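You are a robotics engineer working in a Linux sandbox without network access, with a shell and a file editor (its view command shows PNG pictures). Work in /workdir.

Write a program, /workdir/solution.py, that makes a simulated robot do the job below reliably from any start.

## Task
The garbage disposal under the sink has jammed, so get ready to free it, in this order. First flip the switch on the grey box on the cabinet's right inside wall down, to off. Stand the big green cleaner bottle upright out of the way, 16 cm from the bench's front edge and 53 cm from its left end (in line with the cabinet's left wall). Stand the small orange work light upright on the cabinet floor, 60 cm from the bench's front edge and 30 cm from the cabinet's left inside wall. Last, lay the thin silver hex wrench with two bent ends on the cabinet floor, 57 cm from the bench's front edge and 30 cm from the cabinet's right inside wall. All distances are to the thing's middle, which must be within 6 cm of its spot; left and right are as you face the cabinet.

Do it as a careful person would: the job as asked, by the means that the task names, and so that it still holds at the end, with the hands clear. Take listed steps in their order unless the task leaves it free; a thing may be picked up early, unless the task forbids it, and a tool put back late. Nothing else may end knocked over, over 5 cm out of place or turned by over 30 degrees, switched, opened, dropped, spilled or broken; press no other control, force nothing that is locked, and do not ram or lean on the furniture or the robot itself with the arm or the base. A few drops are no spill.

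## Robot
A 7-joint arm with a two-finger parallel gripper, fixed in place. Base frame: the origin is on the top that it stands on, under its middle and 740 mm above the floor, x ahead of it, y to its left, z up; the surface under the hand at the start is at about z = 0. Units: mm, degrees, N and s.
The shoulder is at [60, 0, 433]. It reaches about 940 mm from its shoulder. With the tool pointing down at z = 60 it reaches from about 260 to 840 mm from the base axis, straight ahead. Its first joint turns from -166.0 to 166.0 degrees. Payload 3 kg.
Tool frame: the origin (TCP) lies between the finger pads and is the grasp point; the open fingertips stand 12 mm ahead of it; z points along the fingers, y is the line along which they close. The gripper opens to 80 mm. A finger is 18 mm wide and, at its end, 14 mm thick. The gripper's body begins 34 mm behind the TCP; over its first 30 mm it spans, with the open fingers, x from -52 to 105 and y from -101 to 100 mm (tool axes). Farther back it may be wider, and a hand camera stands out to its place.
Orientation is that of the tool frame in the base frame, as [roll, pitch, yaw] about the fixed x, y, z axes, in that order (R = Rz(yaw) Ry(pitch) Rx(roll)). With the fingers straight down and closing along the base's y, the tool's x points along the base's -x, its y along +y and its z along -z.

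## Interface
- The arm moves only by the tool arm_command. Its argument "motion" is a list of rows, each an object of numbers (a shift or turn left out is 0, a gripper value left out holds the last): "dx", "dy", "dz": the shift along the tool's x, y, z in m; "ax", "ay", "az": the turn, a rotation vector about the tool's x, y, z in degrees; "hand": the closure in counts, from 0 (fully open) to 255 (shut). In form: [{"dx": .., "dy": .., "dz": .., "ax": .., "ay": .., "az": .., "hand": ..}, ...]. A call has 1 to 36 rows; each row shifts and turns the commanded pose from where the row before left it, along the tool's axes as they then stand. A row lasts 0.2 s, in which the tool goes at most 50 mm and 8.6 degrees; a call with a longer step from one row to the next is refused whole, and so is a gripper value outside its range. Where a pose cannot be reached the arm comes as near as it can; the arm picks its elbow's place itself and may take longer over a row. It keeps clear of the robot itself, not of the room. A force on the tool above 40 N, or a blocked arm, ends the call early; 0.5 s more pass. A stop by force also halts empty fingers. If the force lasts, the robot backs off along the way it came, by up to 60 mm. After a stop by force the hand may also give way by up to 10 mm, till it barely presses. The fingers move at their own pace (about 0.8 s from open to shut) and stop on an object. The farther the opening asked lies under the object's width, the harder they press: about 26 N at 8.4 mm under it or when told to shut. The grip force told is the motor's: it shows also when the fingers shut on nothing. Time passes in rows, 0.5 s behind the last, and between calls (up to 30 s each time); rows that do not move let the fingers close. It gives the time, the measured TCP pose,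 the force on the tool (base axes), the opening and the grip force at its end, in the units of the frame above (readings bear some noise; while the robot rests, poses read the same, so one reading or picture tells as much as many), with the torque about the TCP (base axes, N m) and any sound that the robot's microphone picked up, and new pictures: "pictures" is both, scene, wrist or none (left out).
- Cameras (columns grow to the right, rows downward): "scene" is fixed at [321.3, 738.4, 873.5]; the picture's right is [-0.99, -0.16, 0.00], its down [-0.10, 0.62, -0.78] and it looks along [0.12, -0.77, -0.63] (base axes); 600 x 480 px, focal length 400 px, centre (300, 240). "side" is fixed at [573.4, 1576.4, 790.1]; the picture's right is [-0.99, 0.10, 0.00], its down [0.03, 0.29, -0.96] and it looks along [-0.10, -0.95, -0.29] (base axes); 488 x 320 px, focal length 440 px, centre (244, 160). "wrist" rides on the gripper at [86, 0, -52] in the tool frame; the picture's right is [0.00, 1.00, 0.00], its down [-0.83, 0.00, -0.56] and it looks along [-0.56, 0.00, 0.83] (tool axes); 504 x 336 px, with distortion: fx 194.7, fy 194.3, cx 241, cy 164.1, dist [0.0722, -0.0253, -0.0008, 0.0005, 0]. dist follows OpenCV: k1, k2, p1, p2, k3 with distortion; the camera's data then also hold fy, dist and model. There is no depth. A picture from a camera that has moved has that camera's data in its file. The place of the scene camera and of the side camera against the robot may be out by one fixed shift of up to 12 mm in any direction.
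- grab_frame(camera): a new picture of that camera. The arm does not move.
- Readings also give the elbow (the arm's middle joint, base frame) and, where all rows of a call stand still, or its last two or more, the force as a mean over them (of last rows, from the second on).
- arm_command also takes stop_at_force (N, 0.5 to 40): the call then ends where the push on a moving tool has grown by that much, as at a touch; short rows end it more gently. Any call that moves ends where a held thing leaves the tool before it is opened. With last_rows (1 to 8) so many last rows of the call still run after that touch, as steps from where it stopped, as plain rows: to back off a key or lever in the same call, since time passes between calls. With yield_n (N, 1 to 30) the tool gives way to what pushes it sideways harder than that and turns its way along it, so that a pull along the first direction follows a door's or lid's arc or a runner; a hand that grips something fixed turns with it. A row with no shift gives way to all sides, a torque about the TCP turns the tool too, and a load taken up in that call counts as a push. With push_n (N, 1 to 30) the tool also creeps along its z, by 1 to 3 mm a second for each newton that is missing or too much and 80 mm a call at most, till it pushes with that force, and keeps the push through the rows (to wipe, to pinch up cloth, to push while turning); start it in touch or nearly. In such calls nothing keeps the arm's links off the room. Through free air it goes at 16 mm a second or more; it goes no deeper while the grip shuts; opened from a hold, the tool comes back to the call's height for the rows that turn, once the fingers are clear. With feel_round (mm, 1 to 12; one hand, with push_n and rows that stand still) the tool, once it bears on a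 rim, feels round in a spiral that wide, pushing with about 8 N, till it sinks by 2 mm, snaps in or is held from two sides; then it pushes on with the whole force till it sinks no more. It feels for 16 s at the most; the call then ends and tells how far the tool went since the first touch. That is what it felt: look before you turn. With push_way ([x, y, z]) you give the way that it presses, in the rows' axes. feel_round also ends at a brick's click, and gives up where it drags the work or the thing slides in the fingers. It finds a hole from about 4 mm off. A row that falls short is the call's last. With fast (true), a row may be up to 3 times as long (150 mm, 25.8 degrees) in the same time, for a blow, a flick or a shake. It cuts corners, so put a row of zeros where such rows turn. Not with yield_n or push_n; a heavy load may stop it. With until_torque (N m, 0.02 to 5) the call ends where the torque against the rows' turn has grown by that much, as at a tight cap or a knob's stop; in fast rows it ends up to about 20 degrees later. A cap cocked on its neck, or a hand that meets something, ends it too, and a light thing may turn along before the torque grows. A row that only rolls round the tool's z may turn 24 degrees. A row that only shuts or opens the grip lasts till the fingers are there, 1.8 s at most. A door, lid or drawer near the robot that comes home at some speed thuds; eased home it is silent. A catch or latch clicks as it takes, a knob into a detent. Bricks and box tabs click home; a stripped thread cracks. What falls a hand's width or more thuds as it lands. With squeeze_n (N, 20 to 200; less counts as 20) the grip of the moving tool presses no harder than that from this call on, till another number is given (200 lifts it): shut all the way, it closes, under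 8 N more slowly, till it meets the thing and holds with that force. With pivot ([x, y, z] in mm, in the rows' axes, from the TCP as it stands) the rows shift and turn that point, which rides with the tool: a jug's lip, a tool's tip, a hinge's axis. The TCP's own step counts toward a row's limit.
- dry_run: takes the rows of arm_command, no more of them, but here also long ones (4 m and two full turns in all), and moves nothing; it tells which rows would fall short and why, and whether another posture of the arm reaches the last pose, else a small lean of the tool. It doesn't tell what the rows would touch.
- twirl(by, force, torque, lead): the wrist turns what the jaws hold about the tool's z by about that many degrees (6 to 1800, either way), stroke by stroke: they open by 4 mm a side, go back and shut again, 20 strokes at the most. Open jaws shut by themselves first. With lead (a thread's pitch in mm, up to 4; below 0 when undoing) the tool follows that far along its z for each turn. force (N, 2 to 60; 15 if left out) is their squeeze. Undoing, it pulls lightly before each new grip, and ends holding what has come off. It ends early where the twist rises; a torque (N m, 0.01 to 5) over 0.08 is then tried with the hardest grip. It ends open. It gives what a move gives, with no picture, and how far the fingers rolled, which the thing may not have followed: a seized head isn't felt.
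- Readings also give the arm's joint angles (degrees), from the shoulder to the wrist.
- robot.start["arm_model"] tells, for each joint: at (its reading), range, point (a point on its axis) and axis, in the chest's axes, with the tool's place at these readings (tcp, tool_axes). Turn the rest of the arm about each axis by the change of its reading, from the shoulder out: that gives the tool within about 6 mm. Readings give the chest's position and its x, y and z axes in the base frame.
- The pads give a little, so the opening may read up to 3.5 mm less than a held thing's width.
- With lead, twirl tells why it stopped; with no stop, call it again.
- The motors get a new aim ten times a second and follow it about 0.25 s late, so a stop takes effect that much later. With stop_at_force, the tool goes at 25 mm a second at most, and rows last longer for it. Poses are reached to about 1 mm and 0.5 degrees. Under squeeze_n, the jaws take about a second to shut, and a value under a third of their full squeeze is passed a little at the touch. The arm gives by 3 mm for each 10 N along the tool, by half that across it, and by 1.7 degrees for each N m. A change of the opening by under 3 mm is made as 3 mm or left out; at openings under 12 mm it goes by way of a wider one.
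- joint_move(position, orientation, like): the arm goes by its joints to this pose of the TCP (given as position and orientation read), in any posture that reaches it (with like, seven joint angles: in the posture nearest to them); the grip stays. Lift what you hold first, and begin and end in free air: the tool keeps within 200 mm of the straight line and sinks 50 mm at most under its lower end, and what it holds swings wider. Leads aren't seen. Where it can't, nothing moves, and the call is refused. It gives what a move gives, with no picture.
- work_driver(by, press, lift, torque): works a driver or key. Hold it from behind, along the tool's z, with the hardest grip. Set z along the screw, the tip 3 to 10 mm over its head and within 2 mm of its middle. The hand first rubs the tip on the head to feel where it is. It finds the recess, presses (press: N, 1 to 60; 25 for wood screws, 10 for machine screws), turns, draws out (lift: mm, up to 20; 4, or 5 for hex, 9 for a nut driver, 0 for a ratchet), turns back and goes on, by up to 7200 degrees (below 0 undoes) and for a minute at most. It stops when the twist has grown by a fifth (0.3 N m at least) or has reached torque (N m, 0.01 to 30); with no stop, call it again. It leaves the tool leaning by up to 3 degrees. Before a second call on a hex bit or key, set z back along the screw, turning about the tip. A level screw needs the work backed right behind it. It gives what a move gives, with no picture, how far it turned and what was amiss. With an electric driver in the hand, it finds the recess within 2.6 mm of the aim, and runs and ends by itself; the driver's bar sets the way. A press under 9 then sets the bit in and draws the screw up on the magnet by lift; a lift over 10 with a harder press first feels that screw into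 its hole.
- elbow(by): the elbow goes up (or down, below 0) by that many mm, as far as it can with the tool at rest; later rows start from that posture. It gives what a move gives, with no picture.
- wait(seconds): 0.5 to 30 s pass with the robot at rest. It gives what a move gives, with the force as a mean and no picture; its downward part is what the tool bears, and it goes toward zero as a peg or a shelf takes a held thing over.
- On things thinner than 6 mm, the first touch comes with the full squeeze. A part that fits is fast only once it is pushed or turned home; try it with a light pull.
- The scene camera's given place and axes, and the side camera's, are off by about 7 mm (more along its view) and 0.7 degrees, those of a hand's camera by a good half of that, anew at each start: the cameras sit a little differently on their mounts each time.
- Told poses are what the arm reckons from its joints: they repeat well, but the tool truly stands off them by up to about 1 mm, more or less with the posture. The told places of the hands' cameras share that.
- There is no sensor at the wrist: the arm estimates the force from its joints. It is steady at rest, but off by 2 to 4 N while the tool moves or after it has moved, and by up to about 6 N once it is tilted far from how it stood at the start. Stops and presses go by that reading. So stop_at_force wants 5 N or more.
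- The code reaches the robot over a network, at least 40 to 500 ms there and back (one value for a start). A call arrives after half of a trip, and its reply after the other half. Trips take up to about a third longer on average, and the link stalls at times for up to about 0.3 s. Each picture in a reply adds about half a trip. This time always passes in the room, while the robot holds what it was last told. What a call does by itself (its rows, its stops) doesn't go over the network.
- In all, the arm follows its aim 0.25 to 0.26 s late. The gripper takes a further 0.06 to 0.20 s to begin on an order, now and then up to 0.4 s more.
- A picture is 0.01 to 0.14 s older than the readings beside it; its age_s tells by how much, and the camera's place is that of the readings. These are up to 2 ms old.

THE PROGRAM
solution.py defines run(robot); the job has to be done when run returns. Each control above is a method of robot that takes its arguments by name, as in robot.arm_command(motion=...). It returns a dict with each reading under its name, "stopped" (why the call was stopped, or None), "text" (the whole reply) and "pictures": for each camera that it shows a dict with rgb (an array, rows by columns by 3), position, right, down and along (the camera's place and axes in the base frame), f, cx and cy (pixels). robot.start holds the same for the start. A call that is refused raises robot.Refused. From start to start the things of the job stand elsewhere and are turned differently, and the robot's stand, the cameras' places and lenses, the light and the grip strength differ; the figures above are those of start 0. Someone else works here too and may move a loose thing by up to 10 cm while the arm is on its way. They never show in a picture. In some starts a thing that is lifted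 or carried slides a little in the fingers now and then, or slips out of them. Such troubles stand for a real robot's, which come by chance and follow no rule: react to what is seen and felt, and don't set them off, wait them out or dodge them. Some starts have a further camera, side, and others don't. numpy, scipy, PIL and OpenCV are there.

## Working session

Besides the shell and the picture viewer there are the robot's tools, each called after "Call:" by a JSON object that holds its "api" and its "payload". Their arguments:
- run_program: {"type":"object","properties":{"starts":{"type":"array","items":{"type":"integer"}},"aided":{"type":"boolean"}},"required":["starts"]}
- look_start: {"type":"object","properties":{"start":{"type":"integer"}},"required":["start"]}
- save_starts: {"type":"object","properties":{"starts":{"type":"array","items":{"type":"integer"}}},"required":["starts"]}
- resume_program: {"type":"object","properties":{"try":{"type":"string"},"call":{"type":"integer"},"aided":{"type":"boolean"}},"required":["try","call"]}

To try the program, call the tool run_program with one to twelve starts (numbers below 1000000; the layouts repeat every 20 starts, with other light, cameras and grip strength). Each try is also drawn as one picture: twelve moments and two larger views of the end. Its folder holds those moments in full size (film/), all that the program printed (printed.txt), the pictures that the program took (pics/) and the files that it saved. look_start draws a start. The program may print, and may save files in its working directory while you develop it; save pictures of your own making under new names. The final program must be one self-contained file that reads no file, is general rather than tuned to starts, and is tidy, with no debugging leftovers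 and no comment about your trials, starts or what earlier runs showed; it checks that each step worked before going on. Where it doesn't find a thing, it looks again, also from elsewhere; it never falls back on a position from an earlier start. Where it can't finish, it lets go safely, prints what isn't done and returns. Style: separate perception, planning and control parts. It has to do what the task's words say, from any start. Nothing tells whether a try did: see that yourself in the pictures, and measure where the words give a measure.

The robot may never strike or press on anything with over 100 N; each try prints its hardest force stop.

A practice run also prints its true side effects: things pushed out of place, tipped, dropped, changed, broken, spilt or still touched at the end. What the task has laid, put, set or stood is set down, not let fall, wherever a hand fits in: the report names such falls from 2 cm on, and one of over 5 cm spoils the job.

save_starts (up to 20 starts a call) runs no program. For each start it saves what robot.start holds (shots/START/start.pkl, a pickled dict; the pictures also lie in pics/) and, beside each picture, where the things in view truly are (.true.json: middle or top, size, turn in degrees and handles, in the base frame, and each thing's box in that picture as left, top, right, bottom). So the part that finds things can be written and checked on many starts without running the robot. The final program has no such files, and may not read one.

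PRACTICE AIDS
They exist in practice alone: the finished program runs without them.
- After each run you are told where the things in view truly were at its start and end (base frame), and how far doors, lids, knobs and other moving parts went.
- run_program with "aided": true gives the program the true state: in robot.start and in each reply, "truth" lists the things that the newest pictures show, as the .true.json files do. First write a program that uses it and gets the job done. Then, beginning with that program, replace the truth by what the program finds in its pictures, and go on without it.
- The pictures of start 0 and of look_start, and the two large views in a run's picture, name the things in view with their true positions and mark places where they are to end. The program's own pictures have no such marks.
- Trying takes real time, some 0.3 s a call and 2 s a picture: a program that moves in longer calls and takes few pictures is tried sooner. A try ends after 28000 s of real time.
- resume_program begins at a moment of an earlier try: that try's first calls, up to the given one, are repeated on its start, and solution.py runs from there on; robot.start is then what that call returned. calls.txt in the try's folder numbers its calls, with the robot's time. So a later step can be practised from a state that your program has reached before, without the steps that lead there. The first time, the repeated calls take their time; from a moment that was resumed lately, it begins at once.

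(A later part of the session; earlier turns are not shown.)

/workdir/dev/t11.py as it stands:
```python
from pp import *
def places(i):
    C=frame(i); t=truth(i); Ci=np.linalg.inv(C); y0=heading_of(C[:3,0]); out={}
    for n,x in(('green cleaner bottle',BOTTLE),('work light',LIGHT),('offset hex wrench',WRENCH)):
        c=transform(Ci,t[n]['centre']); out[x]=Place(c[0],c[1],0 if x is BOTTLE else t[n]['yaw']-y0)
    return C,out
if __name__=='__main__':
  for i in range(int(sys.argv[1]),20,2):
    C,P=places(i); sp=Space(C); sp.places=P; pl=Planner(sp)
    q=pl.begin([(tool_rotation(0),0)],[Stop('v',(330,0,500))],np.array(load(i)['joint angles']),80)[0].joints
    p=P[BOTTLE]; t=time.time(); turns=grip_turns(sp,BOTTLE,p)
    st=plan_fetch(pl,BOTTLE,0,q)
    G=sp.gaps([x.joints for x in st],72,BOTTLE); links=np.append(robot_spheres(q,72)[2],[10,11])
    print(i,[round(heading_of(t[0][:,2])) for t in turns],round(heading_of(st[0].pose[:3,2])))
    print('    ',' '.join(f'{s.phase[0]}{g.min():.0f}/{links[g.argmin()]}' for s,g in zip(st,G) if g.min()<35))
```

```bash
cd /workdir; wc -l src/*.py; cat src/10_model.py src/30_kin.py src/40_plan.py src/45_routes.py
```

```text
  230 src/10_model.py
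  148 src/20_percept.py
  153 src/22_cabinet.py
  253 src/24_things.py
  138 src/30_kin.py
  186 src/40_plan.py
   86 src/45_routes.py
  106 src/50_ctrl.py
  233 src/60_job.py
 1533 total
import itertools
from collections import namedtuple
from functools import cached_property, partial

import cv2
import numpy as np
from scipy.sparse import coo_matrix
from scipy.sparse.csgraph import dijkstra
from scipy.spatial.transform import Rotation

# =============================================================================
# Model: sizes of the furniture, the things and the robot (mm, degrees)
# =============================================================================
# Cabinet frame: origin on the bench's front edge, in line with the cabinet's
# middle; u runs into the cabinet, v to the left, z up from the bench top.

BENCH_HALF_WIDTH = 970
BENCH_DEPTH = 1100
WALL_V = 440                    # inside walls
STILE_V = 419                   # inner edges of the face frame
FRAME_U = (520, 539)            # front and back of the face frame
OPENING_TOP = 575
COUNTER_TOP = 763


def mirrored(low, high):
    """A box on the left and its twin on the right."""
    return [(low, high), ((low[0], -high[1], low[2]), (high[0], -low[1], high[2]))]


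CARCASS = np.array(
    mirrored((520, WALL_V, 0), (BENCH_DEPTH, 458, 725))                      # side walls
    + mirrored((FRAME_U[0], STILE_V, 0), (FRAME_U[1], 458, 725))             # stiles
    + mirrored((478, 451, 15), (500, 905, 590))                              # open doors
    + [((501, -451, 592), (520, 451, 712)),                                  # false drawer
       ((520, -458, OPENING_TOP), (539, 458, 725)),                          # top rail
       ((493, -480, 725), (615, 480, COUNTER_TOP)),                          # counter front
       ((605, -420, 562), (1010, 355, 580)),                                 # sink bottom
       ((605, -420, 562), (620, 355, COUNTER_TOP)),                          # sink front
       ((615, -45, 562), (1000, -22, COUNTER_TOP)),                          # sink divider
       ((615, 345, 562), (1000, 480, COUNTER_TOP)),                          # left of the sink
       ((615, -480, 562), (1000, -408, COUNTER_TOP)),                        # right of the sink
       ((1000, -480, 0), (BENCH_DEPTH, 480, COUNTER_TOP))], float)           # back
COUNTER_FRONT = ((493, -480, 725), (590, 480, COUNTER_TOP))
SCREENS = np.array(                                                          # what hides the bench
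    mirrored((524, WALL_V, 0), (BENCH_DEPTH, 455, 725))
    + mirrored((524, STILE_V, 0), (FRAME_U[1], 455, 725))
    + mirrored((480, 456, 15), (497, 905, 590))
    + [((501, -460, 600), (BENCH_DEPTH, 460, COUNTER_TOP))], float)
# Edges of the left half: two ends and the direction of the warmer, or the brighter, side.
WARM_EDGES = [((1, 0, 0), (1, 967, 0), (1, 0, 0)),                           # front of the bench
              ((1, 967, 0), (450, 967, 0), (0, -1, 0)),                      # end of the bench
              ((545, WALL_V, 0), (800, WALL_V, 0), (0, -1, 0)),              # foot of the wall
              ((522, STILE_V, 0), (522, 455, 0), (-1, 0, 0)),                # foot of the stile
              ((474, 620, 15), (459, 905, 15), (-1, 0, -1))]                 # foot of the door
BRIGHT_EDGES = [((539.5, 418.5, 10), (539.5, 418.5, 570), (-1, 1, 0)),       # stile
                ((522, 417, 10), (522, 417, 570), (0, 1, 0)),
                ((524, 455, 10), (524, 455, 570), (0, -1, 0)),
                ((497, 456, 15), (497, 456, 590), (-1, 0, 0)),               # door
                ((501, 0, 600), (501, 430, 600), (0, 0, 1))]                 # false drawer
SWITCH_BOX = np.array([(599, -WALL_V, 243), (645, -354, 357)], float)
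SWITCH_V = -389.0               # of the lever, which sticks out towards the front
LEVER_LENGTH, LEVER_THROW = 25.0, 25.0
LABEL = np.array([-3, 0, 43.0])  # middle of the white label, from the lever's pivot
DISPOSAL = (800, 165, 88, 226, 565)                   # cylinders: u, v, radius, bottom, top
KEEP_OUT = np.array([((850, -WALL_V, 0), (1000, WALL_V, 562)),               # plumbing and stores
                     ((740, -WALL_V, 0), (850, 70, 562)),
                     ((880, -300, COUNTER_TOP), (BENCH_DEPTH, 200, 1100)),   # taps
                     ((230, 630, 0), (480, BENCH_HALF_WIDTH, 285)),          # the bench's wings
                     ((230, -BENCH_HALF_WIDTH, 0), (480, -330, 110))], float)
CLUTTER_HEIGHT = 33             # hand tools and sponges lying about

BOTTLE_PROFILE = np.array([(0, 36), (20, 43), (60, 49), (110, 52), (160, 51), (200, 47),
                           (220, 43), (240, 35), (252, 26), (258, 19)], float)   # height, radius
CAP = (21.5, 260.0, 280.0)                            # radius, bottom, top
LIGHT_FOOT = ((-30, -25, 0), (30, 25, 10))
LIGHT_BODY = ((-23, -15, 10), (23, 15, 79))
LIGHT_BUTTON = (7.5, 80.0, 85.0)
WRENCH_OUTLINE = np.array([(-55, -27), (-55, -6), (-49, 0), (49, 0), (55, 6), (55, 27)], float)
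WRENCH_THICKNESS = 6.0

# spot: where it is to go; body: upright cylinders (radius, bottom, top) round its middle;
# grip_height: of the TCP; holds: places along it to grip, the best first; symmetry: turn between
# like grips; opening: of the jaws on the way in; widths: that a good grip reads.
Thing = namedtuple("Thing", "name spot body grip_height holds symmetry opening widths")
Place = namedtuple("Place", "u v yaw")

BOTTLE = Thing("cleaner bottle", (160.0, BENCH_HALF_WIDTH - 530.0),
               ((47, 0, 45), (52, 45, 235), (24, 235, 280)), 270.0, (0,), 360, 72.0, (33, 47))
LIGHT = Thing("work light", (600.0, WALL_V - 300.0),
              ((39, 0, 10), (28, 10, 87)), 67.0, (0,), 90, 80.0, (25, 50))
WRENCH = Thing("hex wrench", (570.0, -WALL_V + 300.0),
               ((62, 0, WRENCH_THICKNESS),), 13.5, (0, 20, -20), 180, 36.0, (2, 9))
THINGS = (BOTTLE, LIGHT, WRENCH)

# The arm: modified Denavit-Hartenberg rows (a, d, alpha) and how its readings map onto them.
ARM_DH = [(0, 333, 0), (0, 0, -90), (0, 316, 90), (82.5, 0, 90), (-82.5, 384, -90), (0, 0, 90),
          (88, 0, 90)]
ARM_FOOT = (60.0, 0.0, 100.0)
JOINT_SIGN = np.array([1, 1, 1, -1, 1, -1, 1.0])
JOINT_OFFSET = np.array([0, 0, 0, 0, 0, 180, 45.0])
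JOINT_LOW = np.array([-158, -80, -158, 14, -158, -28, -203.0])      # kept inside the hard limits
JOINT_HIGH = np.array([158, 80, 158, 170, 158, 173, 113.0])
TOOL_LENGTH = 207.0
FINGERTIP = 12.0
STAND_PLATE = np.array([(-192, -128, 70), (153, 216, 100)], float)  # base frame
STAND_POLE = (-155, 163, 30, 100, 1400)
ARM_COLUMN = (60, 0, 72, 100, 440)
HAND_CAMERA = np.array([86.0, 0.0, -52.0])                          # tool frame
HAND_CAMERA_TILT = -34.2                                            # about the tool's y
PAD_EDGES = np.array([((7.0, 1.0, 11.1), (7.0, 8.0, 11.1)),         # y counts from the pad's face
                      ((8.8, 9.25, 8.5), (8.8, 9.25, -5.5)),
                      ((8.0, 8.05, -6.0), (-8.0, 8.05, -6.0)),
                      ((-8.8, 7.5, -5.8), (-8.8, 1.0, -5.8))])

# Spheres (x, y, z, radius) that cover the links, by link; the hand's are in the tool frame.
HAND, FINGERS = 7, 8
LINK_SPHERES = {
    0: [(0, -75, 0, 60)],
    1: [(0, 0, 75, 60), (0, -120, 0, 60), (0, -170, 0, 60)],
    2: [(0, 0, -60, 57), (0, 0, -105, 60), (80, 60, 0, 57), (80, 20, 0, 57), (40, 30, -30, 57)],
    3: [(0, 0, 20, 57), (0, 0, 60, 57), (-80, 95, 0, 60), (-80, 60, 0, 57), (-40, 30, 30, 57)],
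    4: [(0, 0, -220, 60), (0, 40, -180, 50), (0, 70, -140, 40), (0, 82, -100, 38),
        (0, 88, -55, 40), (0, 50, 0, 55), (0, 80, 0, 52)],
    5: [(0, 0, 0, 55), (45, 5, 0, 52), (88, 38, 0, 52), (88, -10, 0, 50)],
    6: [(0, 0, 70, 48), (35, 35, 82, 32), (52, 52, 85, 24)],
    HAND: [(0, y, z, 21) for y in (-80, -48, -16, 16, 48, 80) for z in (-55, -80)]
          + [(x, y, -44, 10) for x in (-10, 10) for y in (-91, 91)]
          + [(-38, 60, -62, 14), (-38, 45, -92, 14)]                # cable
          + [(87, 0, -55, 21), (58, 0, -78, 13)],                   # camera and bracket
}
FINGER_SPHERES = [(7, 4, 9), (9, -10, 11), (13, -24, 13)]           # beyond the pad, z, radius


# =============================================================================
# Geometry
# =============================================================================

def make_pose(position, rotation=np.eye(3)):
    pose = np.eye(4)
    pose[:3, :3] = rotation
    pose[:3, 3] = position
    return pose


def turn_z(degrees):
    c, s = np.cos(np.radians(degrees)), np.sin(np.radians(degrees))
    return np.array([[c, -s, 0], [s, c, 0], [0, 0, 1.0]])


def planar_pose(x, y, yaw):
    return make_pose((x, y, 0), turn_z(yaw))


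def transform(pose, points):
    return np.asarray(points, float) @ pose[:3, :3].T + pose[:3, 3]


def tool_rotation(heading, dip=90.0, roll=0.0):
    """Fingers point along `heading`, `dip` below level; at roll 0 they close level, camera below."""
    h, d = np.radians(heading), np.radians(dip)
    z = np.array([np.cos(h) * np.cos(d), np.sin(h) * np.cos(d), -np.sin(d)])
    y = np.array([-np.sin(h), np.cos(h), 0.0])
    return np.stack([np.cross(y, z), y, z], axis=1) @ turn_z(roll)


def shifted(pose, offset):
    return make_pose(pose[:3, 3] + offset, pose[:3, :3])


def backed_off(pose, distance):
    return shifted(pose, -distance * pose[:3, 2])


def heading_of(vector):
    return np.degrees(np.arctan2(vector[1], vector[0]))


def level_distance(a, b):
    return np.hypot(a[0] - b[0], a[1] - b[1])


def wrapped(angle, period=360.0):
    return (angle + period / 2) % period - period / 2


def pose_gap(a, b):
    """Distance and angle between two poses."""
    cosine = (np.trace(a[:3, :3].T @ b[:3, :3]) - 1) / 2
    return np.linalg.norm(b[:3, 3] - a[:3, 3]), np.degrees(np.arccos(np.clip(cosine, -1, 1)))


def poses_along(waypoints, step=20.0, turn=5.0):
    """Evenly spaced poses on the straight lines through the waypoints, without the first."""
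    poses = []
    for a, b in zip(waypoints[:-1], waypoints[1:]):
        distance, angle = pose_gap(a, b)
        count = int(max(1, np.ceil(distance / step), np.ceil(angle / turn)))
        twist = Rotation.from_matrix(a[:3, :3].T @ b[:3, :3]).as_rotvec()
        parts = np.arange(1, count + 1) / count
        turns = Rotation.from_rotvec(parts[:, None] * twist).as_matrix()
        poses += [make_pose(a[:3, 3] + t * (b[:3, 3] - a[:3, 3]), a[:3, :3] @ r)
                  for t, r in zip(parts, turns)]
    return poses


def box_distance(points, boxes):
    """Signed distance from each point to the nearest of some axis-aligned boxes."""
    best = np.full(points.shape[:-1], np.inf, points.dtype)
    x, y, z = np.ascontiguousarray(np.moveaxis(points, -1, 0))
    for low, high in np.asarray(boxes, points.dtype):
        dx = np.maximum(low[0] - x, x - high[0])
        dy = np.maximum(low[1] - y, y - high[1])
        dz = np.maximum(low[2] - z, z - high[2])
        outside = np.sqrt(np.maximum(dx, 0) ** 2 + np.maximum(dy, 0) ** 2 + np.maximum(dz, 0) ** 2)
        np.minimum(best, outside + np.minimum(np.maximum(np.maximum(dx, dy), dz), 0), out=best)
    return best


def cylinder_distance(points, cylinders):
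    """Signed distance from each point to the nearest of some upright cylinders."""
    best = np.full(points.shape[:-1], np.inf, points.dtype)
    for x, y, radius, bottom, top in cylinders:
        dr = np.hypot(points[..., 0] - x, points[..., 1] - y) - radius
        dz = np.maximum(bottom - points[..., 2], points[..., 2] - top)
        outside = np.hypot(np.maximum(dr, 0), np.maximum(dz, 0))
        best = np.minimum(best, outside + np.minimum(np.maximum(dr, dz), 0))
    return best


# =============================================================================
# Planning: kinematics, clearance and paths
# =============================================================================

def link_frames(joints):
    """Frames of the seven links and the tool, in the base frame, for a batch of postures."""
    angles = np.radians(np.atleast_2d(joints) * JOINT_SIGN + JOINT_OFFSET)
    cos, sin = np.cos(angles), np.sin(angles)
    frames = np.empty((len(angles), 8, 4, 4))
    current = make_pose(ARM_FOOT)
    for i, (a, d, alpha) in enumerate(ARM_DH):
        ca, sa = np.cos(np.radians(alpha)), np.sin(np.radians(alpha))
        step = np.tile([[0, 0, 0, a], [0, 0, -sa, -sa * d], [0, 0, ca, ca * d], [0, 0, 0, 1]],
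                       (len(angles), 1, 1))
        step[:, :3, 0] = np.stack([cos[:, i], sin[:, i] * ca, sin[:, i] * sa], axis=1)
        step[:, :3, 1] = np.stack([-sin[:, i], cos[:, i] * ca, cos[:, i] * sa], axis=1)
        frames[:, i] = current = current @ step
    frames[:, 7] = current @ make_pose((0, 0, TOOL_LENGTH), turn_z(135))
    return frames


LEVER = 300.0                   # mm of shift that weigh as much as a radian of turn


def jacobians(frames):
    """How the tool moves with each joint: one row for each joint."""
    axes = frames[:, :7, :3, 2] * JOINT_SIGN[:, None]
    arms = (frames[:, 7:, :3, 3] - frames[:, :7, :3, 3]) / LEVER
    return np.concatenate([np.cross(axes, arms), axes], axis=2)


def swivel_directions(joints):
    """Unit joint motions that swing the elbow and leave the tool where it is."""
    return np.linalg.svd(jacobians(link_frames(joints)))[0][:, :, -1]


def solve_postures(targets, seeds, iterations, bounded=True):
    """Least-norm inverse kinematics, as the arm does it. Gives the postures and which arrived."""
    joints = np.array(seeds, float, ndmin=2)
    for i in range(iterations + 1):
        frames = link_frames(joints)
        tool = frames[:, 7]
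        twist = Rotation.from_matrix(targets[..., :3, :3] @ tool[:, :3, :3].transpose(0, 2, 1))
        error = np.hstack([(targets[..., :3, 3] - tool[:, :3, 3]) / LEVER, twist.as_rotvec()])
        arrived = np.abs(error).max(axis=1) < 2e-3
        if i == iterations or arrived.all():
            return joints, arrived
        jacobian = jacobians(frames)
        gram = jacobian.transpose(0, 2, 1) @ jacobian + 2e-4 * np.eye(6)
        step = np.degrees(jacobian @ np.linalg.solve(gram, error[..., None]))[..., 0]
        joints += step * np.minimum(1, 25 / (np.abs(step).max(axis=1, keepdims=True) + 1e-9))
        if bounded:
            joints = np.clip(joints, JOINT_LOW, JOINT_HIGH)


def robot_spheres(joints, opening):
    """Centres (base frame), radii and link numbers of the covering spheres."""
    frames = link_frames(joints)
    fingers = [(0, side * (opening / 2 + y), z, r) for y, z, r in FINGER_SPHERES for side in (-1, 1)]
    centres, radii, links = [], [], []
    for link, spheres in {**LINK_SPHERES, FINGERS: fingers}.items():
        spheres, frame = np.array(spheres, float), frames[:, min(link, HAND)]
        centres.append(spheres[:, :3] @ frame[:, :3, :3].transpose(0, 2, 1) + frame[:, None, :3, 3])
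        radii += list(spheres[:, 3])
        links += [link] * len(spheres)
< truncated lines 307-360 >
...lumn_stack([gap, self._own_gap(centres, radii, wrist, links <= 1) - 10,
                                self._own_gap(centres, radii, links == HAND, links == 4) + 10])

    def hand_gap(self, pose, touching):
        """Gap round the hand's body at a pose in the cabinet frame, whatever the arm does."""
        spheres = np.array(LINK_SPHERES[HAND] + [(0, 0, -TOOL_LENGTH, 55), (0, 0, -140, 48)], float)
        centres = transform(pose, spheres[:, :3])
        boxes, cylinders = self.obstacles(touching)
        return (np.minimum(box_distance(centres, boxes), cylinder_distance(centres, cylinders))
                - spheres[:, 3]).min()

    def clearance(self, joints, opening, touching=None):
        return self.gaps(joints, opening, touching).min(axis=1)

    @staticmethod
    def _own_gap(centres, radii, first, second):
        apart = np.linalg.norm(centres[:, first, None] - centres[:, None, second], axis=-1)
        return (apart - radii[first, None] - radii[second]).min(axis=(1, 2))


class Trouble(Exception):
    """A step could not be done as planned."""


# A stop on a route: the TCP stands `back` mm short of the point, along the fingers. On the way to a
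# `loose` stop the hand may turn about the vertical and the elbow may swing.
Stop = namedtuple("Stop", "phase point back loose", defaults=(0.0, False))
Step = namedtuple("Step", "phase pose joints swivel")


class Planner:
    """Chooses how the arm follows a route, and joint paths from one posture to another."""

    SWEEP = np.radians([650, 650, 500, 550, 250, 250, 110])     # rough mm moved for each degree
    BEAM = 150

    def __init__(self, space):
        self.space = space
        self.random = np.random.default_rng(0)

    def postures(self, pose, near, count=40):
        """Different postures that put the tool at this pose."""
        seeds = self.random.uniform(JOINT_LOW + 15, JOINT_HIGH - 15, (5 * count, 7))
        seeds[:, 0] *= 0.7
        seeds[0] = near
        found, arrived = solve_postures(self.space.cabinet @ pose, seeds, 30)
        kept = []
        for joints in found[arrived]:
            if len(kept) < count and all(np.abs(joints - other).max() > 10 for other in kept):
                kept.append(joints)
        return kept

    def begin(self, turns, route, joints, opening, touching=None):
        """Best steps along a route, with any of the (rotation, penalty) `turns` and any posture."""
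        starts, rotations, costs = [], [], []
        for rotation, penalty in turns:
            pose = backed_off(make_pose(route[0].point, rotation), route[0].back)
            for posture in self.postures(pose, joints):
                if self.space.clearance(posture, opening)[0] > 6:
                    starts.append(posture)
                    rotations.append(rotation)
                    costs.append(penalty + np.linalg.norm((posture - joints) * self.SWEEP) / 60)
        return self._search(starts, rotations, costs, route, opening, touching) if starts else None

    def proceed(self, pose, route, joints, opening, touching=None):
        """Best steps along a route from the present pose and posture."""
        steps = self._search([joints], [pose[:3, :3]], [0.0], [Stop("here", pose[:3, 3]), *route],
                             opening, touching)
        return steps and steps[1:]

    def _search(self, joints, rotations, costs, route, opening, touching):
        """Beam search over the hand's heading and the elbow's swing; None if all ways fail."""
        joints, rotations, costs = np.array(joints), np.array(rotations), np.array(costs, float)
        least = min(2.0, self.space.clearance(joints, opening, touching).max() - 3)
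        layers = []
        for phase, point, back, loose in self._stations(route):
            moves = list(itertools.product((0, -6, 6), (0, -12, 12))) if loose else [(0, 0)]
            turn, swivel = np.repeat(moves, len(joints), axis=0).T
            parent = np.tile(np.arange(len(joints)), len(moves))
            seeds = joints[parent] + swivel[:, None] * swivel_directions(joints)[parent]
            poses = np.tile(np.eye(4), (len(parent), 1, 1))
            poses[:, :3, :3] = np.concatenate([turn_z(angle) @ rotations for angle, _ in moves])
            poses[:, :3, 3] = point - back * poses[:, :3, 2]
            moved, arrived = solve_postures(self.space.cabinet @ poses, seeds, 4, bounded=False)
            spare = np.minimum(moved - JOINT_LOW, JOINT_HIGH - moved).min(axis=1)
            jump = np.abs(moved - seeds).max(axis=1)
            gap = self.space.clearance(moved, opening, touching)
            total = (costs[parent] + 0.1 * np.abs(turn) + 0.6 * np.abs(swivel)
                     + np.maximum(35 - gap, 0) ** 2 / 20 + 2 * np.maximum(6 - spare, 0)
                     + np.maximum(jump - 8, 0))
            kept = np.flatnonzero(arrived & (spare > -3) & (jump < 18) & (gap > least))
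            if not len(kept):
                return None
            kept = kept[np.argsort(total[kept])]
            distinct = np.unique(np.round(moved[kept] / 12), axis=0, return_index=True)[1]
            kept = kept[np.sort(distinct)][:self.BEAM]
            joints, rotations, costs = moved[kept], poses[kept, :3, :3], total[kept]
            layers.append((parent[kept], poses[kept], joints, swivel[kept] != 0, phase))
        steps, best = [], 0
        for parent, poses, joints, swivel, phase in reversed(layers):
            steps.append(Step(phase, poses[best], joints[best], swivel[best]))
            best = parent[best]
        return steps[::-1]

    @staticmethod
    def _stations(route, spacing=25.0):
        """Evenly spaced stops along a route."""
        yield route[0]._replace(point=np.array(route[0].point, float))
        for a, b in zip(route[:-1], route[1:]):
            start, end = np.array([*a.point, a.back]), np.array([*b.point, b.back])
            count = max(1, int(np.ceil(np.linalg.norm(end - start) / spacing)))
            for row in np.linspace(start, end, count + 1)[1:]:
                yield b._replace(point=row[:3], back=row[3])

    def way_for(self, thing, start, lift, least=14.0):
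        """Points (u, v) that take a lifted thing to its spot with room round it; None if no way."""
        us, vs = np.arange(40, 900, 10.0), np.arange(-520, 700, 10.0)
        points = np.stack(np.meshgrid(us, vs, [0.0], indexing="ij"), axis=-1).reshape(-1, 3)
        room = self.space.room_for(thing, points, lift)
        toll = 1 + (np.maximum(55 - room, 0) / 20) ** 2 + 50 * np.maximum(least - room, 0)
        number = np.arange(len(points)).reshape(len(us), len(vs))
        links = []
        for du, dv in ((0, 1), (1, 0), (1, 1), (1, -1), (1, 2), (2, 1), (1, -2), (2, -1)):
            a = number[:len(us) - du, max(-dv, 0):len(vs) - max(dv, 0)].ravel()
            b = a + du * len(vs) + dv
            links.append((a, b, np.hypot(du, dv) * (toll[a] + toll[b])))
        a, b, weight = map(np.concatenate, zip(*links))
        first, last = (np.linalg.norm(points[:, :2] - end, axis=1).argmin()
                       for end in (start, thing.spot))
        onward = dijkstra(coo_matrix((weight, (a, b)), shape=(len(points),) * 2), directed=False,
                          indices=last, return_predecessors=True)[1]
        chain = [first]
        while chain[-1] != last:
            chain.append(onward[chain[-1]])
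        if room[chain].min() < min(least, room[first], room[last]) - 3:
            return None
        corners = cv2.approxPolyDP(points[chain, None, :2].astype(np.float32), 5.0, False)
        return [*corners[1:-1, 0], thing.spot]

    def joint_path(self, start, goal, opening):
        """Postures to go through, as far from everything as can be managed; None if no way."""
        ends = np.array([start, goal])
        end_gaps = self.space.gaps(ends, opening)
        for margin, tries in ((40, 250), (25, 400), (14, 600)):
            def free_part(a, b):
                count = int(np.linalg.norm((b - a) * self.SWEEP) / 20) + 1
                line = a + (b - a) * np.arange(1, count + 1)[:, None] / count
                from_ends = np.linalg.norm((line[:, None] - ends) * self.SWEEP, axis=2)
                needed = np.minimum(margin, (end_gaps - 2 + 0.08 * from_ends[..., None]).min(axis=1))
                blocked = np.flatnonzero((self.space.gaps(line, opening) < needed).any(axis=1))
                return (line, True) if not len(blocked) else (line[:blocked[0]], False)

            path = self._connect(start, goal, free_part, tries)
            if path is not None:
                return self._shorten(path, free_part)
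        return None

    def _connect(self, start, goal, free_part, tries):
        """Grows a random tree from either end until the two meet."""
        if free_part(start, goal)[1]:
            return [start, goal]
        trees = [([start], [None]), ([goal], [None])]

        def grow(tree, target, reach):
            nodes, parents = tree
            distances = np.linalg.norm((np.array(nodes) - target) * self.SWEEP, axis=1)
            parent = int(distances.argmin())
            share = min(1.0, reach / max(distances[parent], 1e-6))
            line, whole = free_part(nodes[parent], nodes[parent] + share * (target - nodes[parent]))
            stops = line[::-1][::6][::-1] if whole else line[:-1][::-1][::6][::-1]
            for node in stops:
                nodes.append(node)
                parents.append(parent)
                parent = len(nodes) - 1
            return len(stops) > 0, whole and share == 1.0

        def branch(tree):
            nodes, parents = tree
            chain, index = [], len(nodes) - 1
            while index is not None:
                chain.append(nodes[index])
                index = parents[index]
            return chain

        for attempt in range(tries):
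            first, second = trees[attempt % 2], trees[1 - attempt % 2]
            middle = start + self.random.uniform() * (goal - start)
            target = np.clip(middle + self.random.normal(size=7) * self.random.uniform(15, 70),
                             JOINT_LOW, JOINT_HIGH)
            if grow(first, target, 400)[0] and grow(second, first[0][-1], np.inf)[1]:
                return branch(trees[0])[::-1] + branch(trees[1])[1:]
        return None

    def _shorten(self, path, free_part):
        for _ in range(3):
            short, index = [path[0]], 0
            while index < len(path) - 1:
                index = next((far for far in range(len(path) - 1, index + 1, -1)
                              if free_part(path[index], path[far])[1]), index + 1)
                short.append(path[index])
            path = [a + t * (b - a) for a, b in zip(short[:-1], short[1:])
                    for t in (0, 1 / 3, 2 / 3)] + [short[-1]]
            path = path[::-1]
        return short


# Places for the TCP, and headings of the hand, from which the hand camera overlooks the work.
CABINET_VIEW = ((330, 0, 500), 0)
BENCH_VIEW = ((250, 280, 480), 90)
VIEWPOINTS = (BENCH_VIEW, CABINET_VIEW, ((330, 230, 420), 10), ((370, -170, 420), -30),
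              ((300, 120, 400), 50))
SWITCH_TURN = tool_rotation(-65, 15, 90)
SWITCH_DEPTHS = (12.0, 8.0, 4.0)
LIFTS = (40.0, 105.0)           # over the clutter; over the work light, if there is no way round it


def switch_route(pivot, depth):
    """The shut fingertips come in over the lever and press it down to `depth` above its pivot."""
    offsets = (("hover", (-55, 59, 35)), ("near", (-35, 24, 35)), ("near", (-16, -11, 35)),
               ("press", (-16, -11, depth)))
    return [Stop(phase, pivot + offset, FINGERTIP) for phase, offset in offsets]


def grip_point(thing, place, along):
    """Where the TCP takes a thing, `along` its length from its middle."""
    return transform(planar_pose(*place), (along, 0, thing.grip_height))


def grip_turns(space, thing, place):
    """Rotations of the hand that can take a thing, each with a penalty.

    The tall bottle is taken by its cap from the side, the low things from above; the light
    rather across its greater width, which keeps the fingers well away from its button.
    """
    if thing is not BOTTLE:
        return [(tool_rotation(place.yaw + turn), 300 * (thing is LIGHT and turn % 180 == 0))
                for turn in range(0, 360, thing.symmetry)]
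    point = grip_point(thing, place, 0)
    outward = heading_of(point[:2] - space.shoulder)
    turns = [tool_rotation(heading, 2, 180) for heading in np.arange(outward - 90, outward + 91, 2)]
    gaps = np.array([min(space.hand_gap(backed_off(make_pose(point, turn), back), thing) for back in (0, 50, 100))
                     for turn in turns])
    roomy = np.flatnonzero(gaps > min(30, gaps.max() - 3))
    return [(turns[index], 0) for index in roomy[::len(roomy) // 10 + 1]]


def approach_route(thing, place, along):
    point = grip_point(thing, place, along)
    return [Stop("hover", point, 100), Stop("near", point, 50), Stop("grip", point)]


def delivery_routes(planner, thing, start):
    """Routes that take a thing from the TCP at `start` to its spot and leave it, the lowest first."""
    up, spot = np.array([0, 0, 1.0]), np.array([*thing.spot, thing.grip_height])
    for lift in LIFTS:
        way = planner.way_for(thing, start[:2], lift)
        if way is None:
            continue
        height = thing.grip_height + lift
        rise = height - 13 if thing is BOTTLE else height       # the forearm is close under the drawer
        setting_off = start[:2] + (way[0] - start[:2]) * 35 / max(level_distance(way[0], start), 35)
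        yield [Stop("carry", (*start[:2], max(start[2], rise))),
               *(Stop("carry", (u, v, height), loose=True) for u, v in (setting_off, *way)),
               Stop("lower", spot - 2 * up),
               Stop("leave", spot, 45), Stop("leave", spot + (60 if thing is BOTTLE else 10) * up, 80)]


def plan_fetch(planner, thing, along, joints):
    """Steps from in front of a thing to its spot; failing that, only to a place for a closer look."""
    place = planner.space.places[thing]
    turns, approach = grip_turns(planner.space, thing, place), approach_route(thing, place, along)
    for delivery in delivery_routes(planner, thing, approach[-1].point):
        steps = planner.begin(turns, approach + delivery, joints, thing.opening, thing)
        if steps:
            return steps
    return planner.begin(turns, [approach[0]._replace(back=120)], joints, thing.opening)


def plan_onward(planner, thing, approach, pose, joints):
    """Steps from the present pose through what is left of the approach and on to the spot."""
    start = approach[-1].point if approach else pose[:3, 3]
    for delivery in delivery_routes(planner, thing, start):
        steps = planner.proceed(pose, approach + delivery, joints, thing.opening, thing)
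        if steps:
            return steps
    return None


def phase_of(steps, *phases):
    return [step for step in steps if step.phase in phases]
```

```bash
cd /workdir; cat src/50_ctrl.py src/60_job.py; cat dev/mk.sh; cat dev/t14.py
```

```text
# =============================================================================
# Control
# =============================================================================

class Arm:
    """Moves the robot. Poses are given in the cabinet frame."""

    def __init__(self, robot, space):
        self.robot, self.space = robot, space
        self.reading = robot.start
        self.aim = self._measured()             # the commanded pose, base frame
        self.asked_opening = self.opening

    def _measured(self):
        turn = Rotation.from_euler("xyz", self.reading["orientation"], degrees=True)
        return make_pose(self.reading["position"], turn.as_matrix())

    def _note(self, reading, aim):
        self.reading = reading
        distance, angle = pose_gap(aim, self._measured())
        on_aim = not reading["stopped"] and distance < 10 and angle < 4
        self.aim = aim if on_aim else self._measured()
        return on_aim

    @property
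    def pose(self):
        return np.linalg.inv(self.space.cabinet) @ self.aim

    @property
    def joints(self):
        return np.array(self.reading["joint angles"], float)

    @property
    def opening(self):
        return self.reading["gripper_width"]

    @property
    def holding(self):
        """Whether something keeps the jaws from the opening they were asked for."""
        return self.opening > self.asked_opening + 2

    def follow(self, waypoints, step=30.0, **options):
        """Goes through the waypoints in straight lines. Tells whether it got to the last."""
        poses = poses_along([self.aim] + [self.space.cabinet @ pose for pose in waypoints],
                            step=step, turn=step / 5)
        for first in range(0, len(poses), 36):
            part, rows = poses[first:first + 36], []
            for before, after in zip([self.aim] + part, part):
                change = np.linalg.inv(before) @ after
                twist = Rotation.from_matrix(change[:3, :3]).as_rotvec(degrees=True)
                rows.append(dict(zip(("dx", "dy", "dz", "ax", "ay", "az"),
                                     map(float, [*change[:3, 3] / 1000, *twist]))))
            if not self._note(self.robot.arm_command(motion=rows, **options), part[-1]):
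                return False
        return True

    def hop(self, joints):
        """Goes to a nearby posture. Tells whether it arrived."""
        frames = link_frames(joints)[0]
        aim = frames[HAND]
        angles = Rotation.from_matrix(aim[:3, :3]).as_euler("xyz", degrees=True)
        try:
            reading = self.robot.joint_move(position=aim[:3, 3].tolist(), orientation=angles.tolist(),
                                            like=joints.tolist())
        except self.robot.Refused:
            return False
        return (self._note(reading, aim)
                and np.abs(link_frames(self.joints)[0] - frames)[:, :3, 3].max() < 30)

    def swing(self, path):
        """Goes through the postures of a joint path in short hops. Tells whether it arrived."""
        for before, after in zip(path[:-1], path[1:]):
            hops = int(np.abs((after - before) / [25, 25, 30, 25, 50, 40, 70]).max()) + 1
            if not all(map(self.hop, np.linspace(before, after, hops + 1)[1:])):
                return False
        return True

    def travel(self, planner, joints):
        """Goes to any posture by a clear path. Tells whether it arrived."""
        for _ in range(3):
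            path = planner.joint_path(self.joints, joints, self.opening)
            if path is not None and self.swing(path):
                return True
        return False

    def perform(self, steps, step=15.0, **options):
        """Takes planned steps. Tells whether it got to the last."""
        for swivel, group in itertools.groupby(steps, key=lambda planned: planned.swivel):
            group = list(group)
            if swivel:
                done = all(self.hop(planned.joints) for planned in group)
            else:
                done = self.follow([planned.pose for planned in group], step, **options)
            if not done:
                return False
        return True

    def set_opening(self, width):
        self.asked_opening = np.clip(width, 0, 80)
        counts = int(round(255 * (1 - self.asked_opening / 80)))
        self._note(self.robot.arm_command(motion=[{"hand": counts}]), self.aim)

    def picture(self, camera):
        return self.robot.grab_frame(camera=camera)["pictures"][camera]


class Eyes:
    """Takes pictures, moving the hand camera as needed, and keeps the map of the room up to date."""

    def __init__(self, arm, planner):
        self.arm, self.planner, self.space = arm, planner, planner.space
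        self.mount_error = np.eye(4)

    def look(self):
        return self._sight(self.arm.picture("wrist"))

    def _sight(self, picture):
        return Sight(View(picture, self.mount_error), self.arm.joints, self.arm.opening, 0)

    def go_to(self, viewpoint):
        """Tells whether the hand got there."""
        point, heading = viewpoint
        steps = self.planner.begin([(tool_rotation(heading), 0)], [Stop("view", point)],
                                   self.arm.joints, self.arm.opening)
        return bool(steps) and self.arm.travel(self.planner, steps[0].joints)

    def find_cabinet(self, pictures):
        """First roughly from the fixed cameras, then closely with the hand camera."""
        for _ in range(3):
            if self._fit_from_afar(pictures) > 0.4:
                break
            self.arm.follow([backed_off(self.arm.pose, 30)], stop_at_force=8)
            pictures = {camera: self.arm.picture(camera) for camera in pictures}
        else:
            raise Trouble("the cabinet doesn't show in the pictures")
        sights = []
        for viewpoint in VIEWPOINTS:
            if not self.go_to(viewpoint):
                continue
            picture = self.arm.picture("wrist")
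            if not sights:
                self.mount_error = hand_camera_error([pictures["wrist"], picture], self.arm.opening)
            sights.append(self._sight(picture))
            self.arm.set_opening(0)             # open fingers hide more
            if len(sights) > 1:
                cabinet, fit = refine_cabinet(sights, self.space.cabinet, (40, 40, 5), CLOSE_BLURS)
                if fit > 0.35:
                    self.space.cabinet = cabinet
                    return
        raise Trouble("the cabinet's edges don't show in the hand camera")

    def _fit_from_afar(self, pictures):
        joints, opening = self.arm.joints, self.arm.opening
        self.mount_error = hand_camera_error([pictures["wrist"]], opening)
        fixed = [View(picture) for camera, picture in pictures.items() if camera != "wrist"]
        sights = [Sight(view, joints, opening, 0.7) for view in fixed] + [self._sight(pictures["wrist"])]
        self.space.cabinet, fit = refine_cabinet(sights, find_cabinet_roughly(fixed, joints, opening),
                                                 (60, 60, 7), DISTANT_BLURS)
        return fit

    def seek(self, name, find):
        """Looks for something from where the hand is, and then from one viewpoint after another."""
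        for viewpoint in (None, *VIEWPOINTS):
            if viewpoint is None or self.go_to(viewpoint):
                found = find(self.look(), self.space.cabinet)
                if found is not None:
                    return found
        raise Trouble(f"the {name} is nowhere to be seen")

    def locate(self, thing):
        self.space.places[thing] = self.seek(
            thing.name, partial(find_thing, thing, near=self.space.places.get(thing)))
        return self.space.places[thing]

    def glance_at(self, thing):
        """Where a thing is, as seen from where the hand is; None if it doesn't show."""
        place = find_thing(thing, self.look(), self.space.cabinet, self.space.places[thing])
        self.space.places[thing] = place or self.space.places[thing]
        return place


class Job:
    """The steps of the task."""

    ATTEMPTS = 7

    def __init__(self, robot):
        self.start = robot.start
        self.space = Space(np.eye(4))
        self.planner = Planner(self.space)
        self.arm = Arm(robot, self.space)
        self.eyes = Eyes(self.arm, self.planner)

    def survey(self):
        self.eyes.find_cabinet(self.start["pictures"])
        for thing in THINGS:
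            self.eyes.locate(thing)

    def switch_off(self):
        pivot = self.eyes.seek("switch", find_switch)
        self.arm.set_opening(0)
        steps = self.planner.begin([(SWITCH_TURN, 0)], switch_route(pivot, SWITCH_DEPTHS[0]),
                                   self.arm.joints, 0, "switch")
        if not steps or not self.arm.travel(self.planner, steps[0].joints):
            raise Trouble("the switch is out of reach")
        lever = read_switch(self.eyes.look(), self.space.cabinet, pivot)
        for depth in SWITCH_DEPTHS:
            clicked = self._press_lever(lever.pivot if lever else pivot, depth)
            lever = read_switch(self.eyes.look(), self.space.cabinet, pivot)
            if (not lever.up) if lever else clicked:
                return
        raise Trouble("the switch stays on")

    def _press_lever(self, pivot, depth):
        """Presses the lever down and comes back. Tells whether it clicked."""
        *way_in, pressed = (backed_off(make_pose(stop.point, SWITCH_TURN), stop.back)
                            for stop in switch_route(pivot, depth))
        clicked = False
        if self.arm.follow(way_in, step=10, stop_at_force=12):
            self.arm.follow([pressed], step=4, stop_at_force=12)
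            clicked = "click" in self.arm.reading["text"]
            self.arm.follow(way_in[:0:-1], step=15)
        self.arm.follow(way_in[:1], step=15)
        return clicked

    def put_on_spot(self, thing):
        holds = itertools.cycle(thing.holds)
        along = next(holds)
        for _ in range(self.ATTEMPTS):
            steps = self._reach_for(thing, along)
            gripped = steps and self._grip(thing, steps)
            set_down = gripped and self._deliver(thing, steps)
            if not set_down:
                self._draw_back(thing)
            if level_distance(self.eyes.locate(thing), thing.spot) < 35 and set_down:
                return
            if steps and not gripped:
                along = next(holds)
        raise Trouble(f"the {thing.name} could not be set down on its spot")

    def _reach_for(self, thing, along):
        """Brings the open jaws close to a thing, aiming anew on the way. Gives the steps, or None."""
        self.arm.set_opening(thing.opening)
        steps = plan_fetch(self.planner, thing, along, self.arm.joints)
        if not steps or not self.arm.travel(self.planner, steps[0].joints):
            return None
        steps = self._aim_at(thing, along, 0)
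        if not steps or not self.arm.perform(phase_of(steps, "hover", "near")):
            return None
        return self._aim_at(thing, along, 1)

    def _aim_at(self, thing, along, stop):
        """Steps from this stop of the approach on, after a new look; None if the thing has moved far."""
        before, now = self.space.places[thing], self.eyes.glance_at(thing)
        if now is None:
            return None
        turn = wrapped(now.yaw - before.yaw, thing.symmetry)
        if level_distance(now, before) > 30 or abs(turn) > 15:
            return None
        self.space.places[thing] = now = now._replace(yaw=before.yaw + turn)
        pose = make_pose(self.arm.pose[:3, 3], turn_z(turn) @ self.arm.pose[:3, :3])
        return plan_onward(self.planner, thing, approach_route(thing, now, along)[stop:], pose, self.arm.joints)

    def _grip(self, thing, steps):
        """Feels its way in and shuts the jaws. Tells whether they hold the thing."""
        way_in = phase_of(steps, "near", "grip")
        self.arm.perform(way_in, step=5, stop_at_force=8)
        if pose_gap(self.arm.pose, way_in[-1].pose)[0] > 3:
            return False
        self.arm.set_opening(0)
        if not thing.widths[0] <= self.arm.opening <= thing.widths[1]:
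            return False
        # Should the thing slip, jaws that shut no further can't catch a button on its top.
        self.arm.set_opening(self.arm.opening - 9)
        return self.arm.holding

    def _deliver(self, thing, steps):
        """Carries a gripped thing as far as it gets and lets it go. Tells whether that was at its spot."""
        for _ in range(3):
            arrived = self.arm.perform(phase_of(steps, "carry"))
            if arrived or not self.arm.holding:
                break
            steps = plan_onward(self.planner, thing, [], self.arm.pose, self.arm.joints)
            if not steps:
                break
        self.space.places[thing] = Place(*self.arm.pose[:2, 3], 0.0)
        self._lower(thing)
        set_down = arrived and self.arm.holding
        self.arm.set_opening(thing.opening + 8)
        if set_down:
            self.arm.perform(phase_of(steps, "leave"))
        return set_down

    def _lower(self, thing):
        """Goes down till the bench bears the held thing, which may have slid in the fingers."""
        down = make_pose((*self.arm.pose[:2, 3], thing.grip_height - 2), self.arm.pose[:3, :3])
        for force in (8, 12):
            if self.arm.holding and self.arm.pose[2, 3] > thing.grip_height + 3:
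                self.arm.follow([down], step=5, stop_at_force=force)

    def _draw_back(self, thing):
        """Opens the jaws and takes them off a thing, as far as there is room."""
        self.arm.set_opening(thing.opening)
        pose = self.arm.pose
        for back in (80, 50, 25):
            steps = self.planner.proceed(pose, [Stop("leave", pose[:3, 3], back)], self.arm.joints,
                                         thing.opening, thing)
            if steps:
                self.arm.perform(steps)
                break

    def check_over(self):
        """Looks at the result from above and puts right what has moved since."""
        for _ in range(3):
            astray = []
            for viewpoint, things in ((BENCH_VIEW, [BOTTLE]), (CABINET_VIEW, [LIGHT, WRENCH])):
                self.eyes.go_to(viewpoint)
                astray += [thing for thing in things if level_distance(self.eyes.locate(thing), thing.spot) > 45]
            if not astray:
                return
            for thing in astray:
                self.put_on_spot(thing)
        raise Trouble("things keep leaving their spots")


def run(robot):
    job = Job(robot)
    steps = [("look over the cabinet", job.survey), ("switch the disposal off", job.switch_off),
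             *((f"put the {thing.name} on its spot", partial(job.put_on_spot, thing)) for thing in THINGS),
             ("check the result", job.check_over)]
    for index, (_, step) in enumerate(steps):
        try:
            step()
        except Trouble as trouble:
            print(f"Stopped, as {trouble}. Not done: {'; '.join(name for name, _ in steps[index:])}.")
            if index:
                job.eyes.go_to(CABINET_VIEW)
            return
    print("The switch is off and all three things are on their spots.")
cd /workdir; python - "$@" <<'P'
import glob,sys,re
s='\n\n\n'.join(open(f).read().strip('\n') for f in sorted(glob.glob('src/[1-6]*.py')))+'\n'
if 'dev' in sys.argv: s+=open('dev/wrap.py').read()
else: s=re.sub(r'(?m)^ *if DEBUG:.*\n','',s)
open('solution.py','w').write(s)
P
from t11 import *
rng=np.random.default_rng(int(sys.argv[1])); tot=0; n=0
for i in range(int(sys.argv[1]),20,2):
  out=[]; t=time.time()
  for k in range(5):
    C,P=places(i); sp=Space(C); sp.places=P; pl=Planner(sp); pl.random=np.random.default_rng(k)
    q=pl.begin([(tool_rotation(0),0)],[Stop('v',(330,0,500))],np.array(load(i)['joint angles']),80)[0].joints
    P[BOTTLE]=Place(722+[0,6,-6,6,-6][k],355+[0,8,8,-3,-3][k],0)
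    st=plan_fetch(pl,BOTTLE,0,q); ok=st and len(st)>1; tot+=bool(ok); n+=1
    J=np.array([x.joints for x in st])
    out.append('h%d/d%d/g%d/s%d/w%d'%(heading_of(st[0].pose[:3,2]),round(-np.degrees(np.arcsin(st[0].pose[2,2]))),sp.clearance(J,72,BOTTLE).min(),np.minimum(J-JOINT_LOW,JOINT_HIGH-J).min(),sum(x.swivel for x in st)) if ok else 'FAIL')
  print(i,sp.shoulder.round(),*out,round((time.time()-t)/5,1))
print(tot,n)
```

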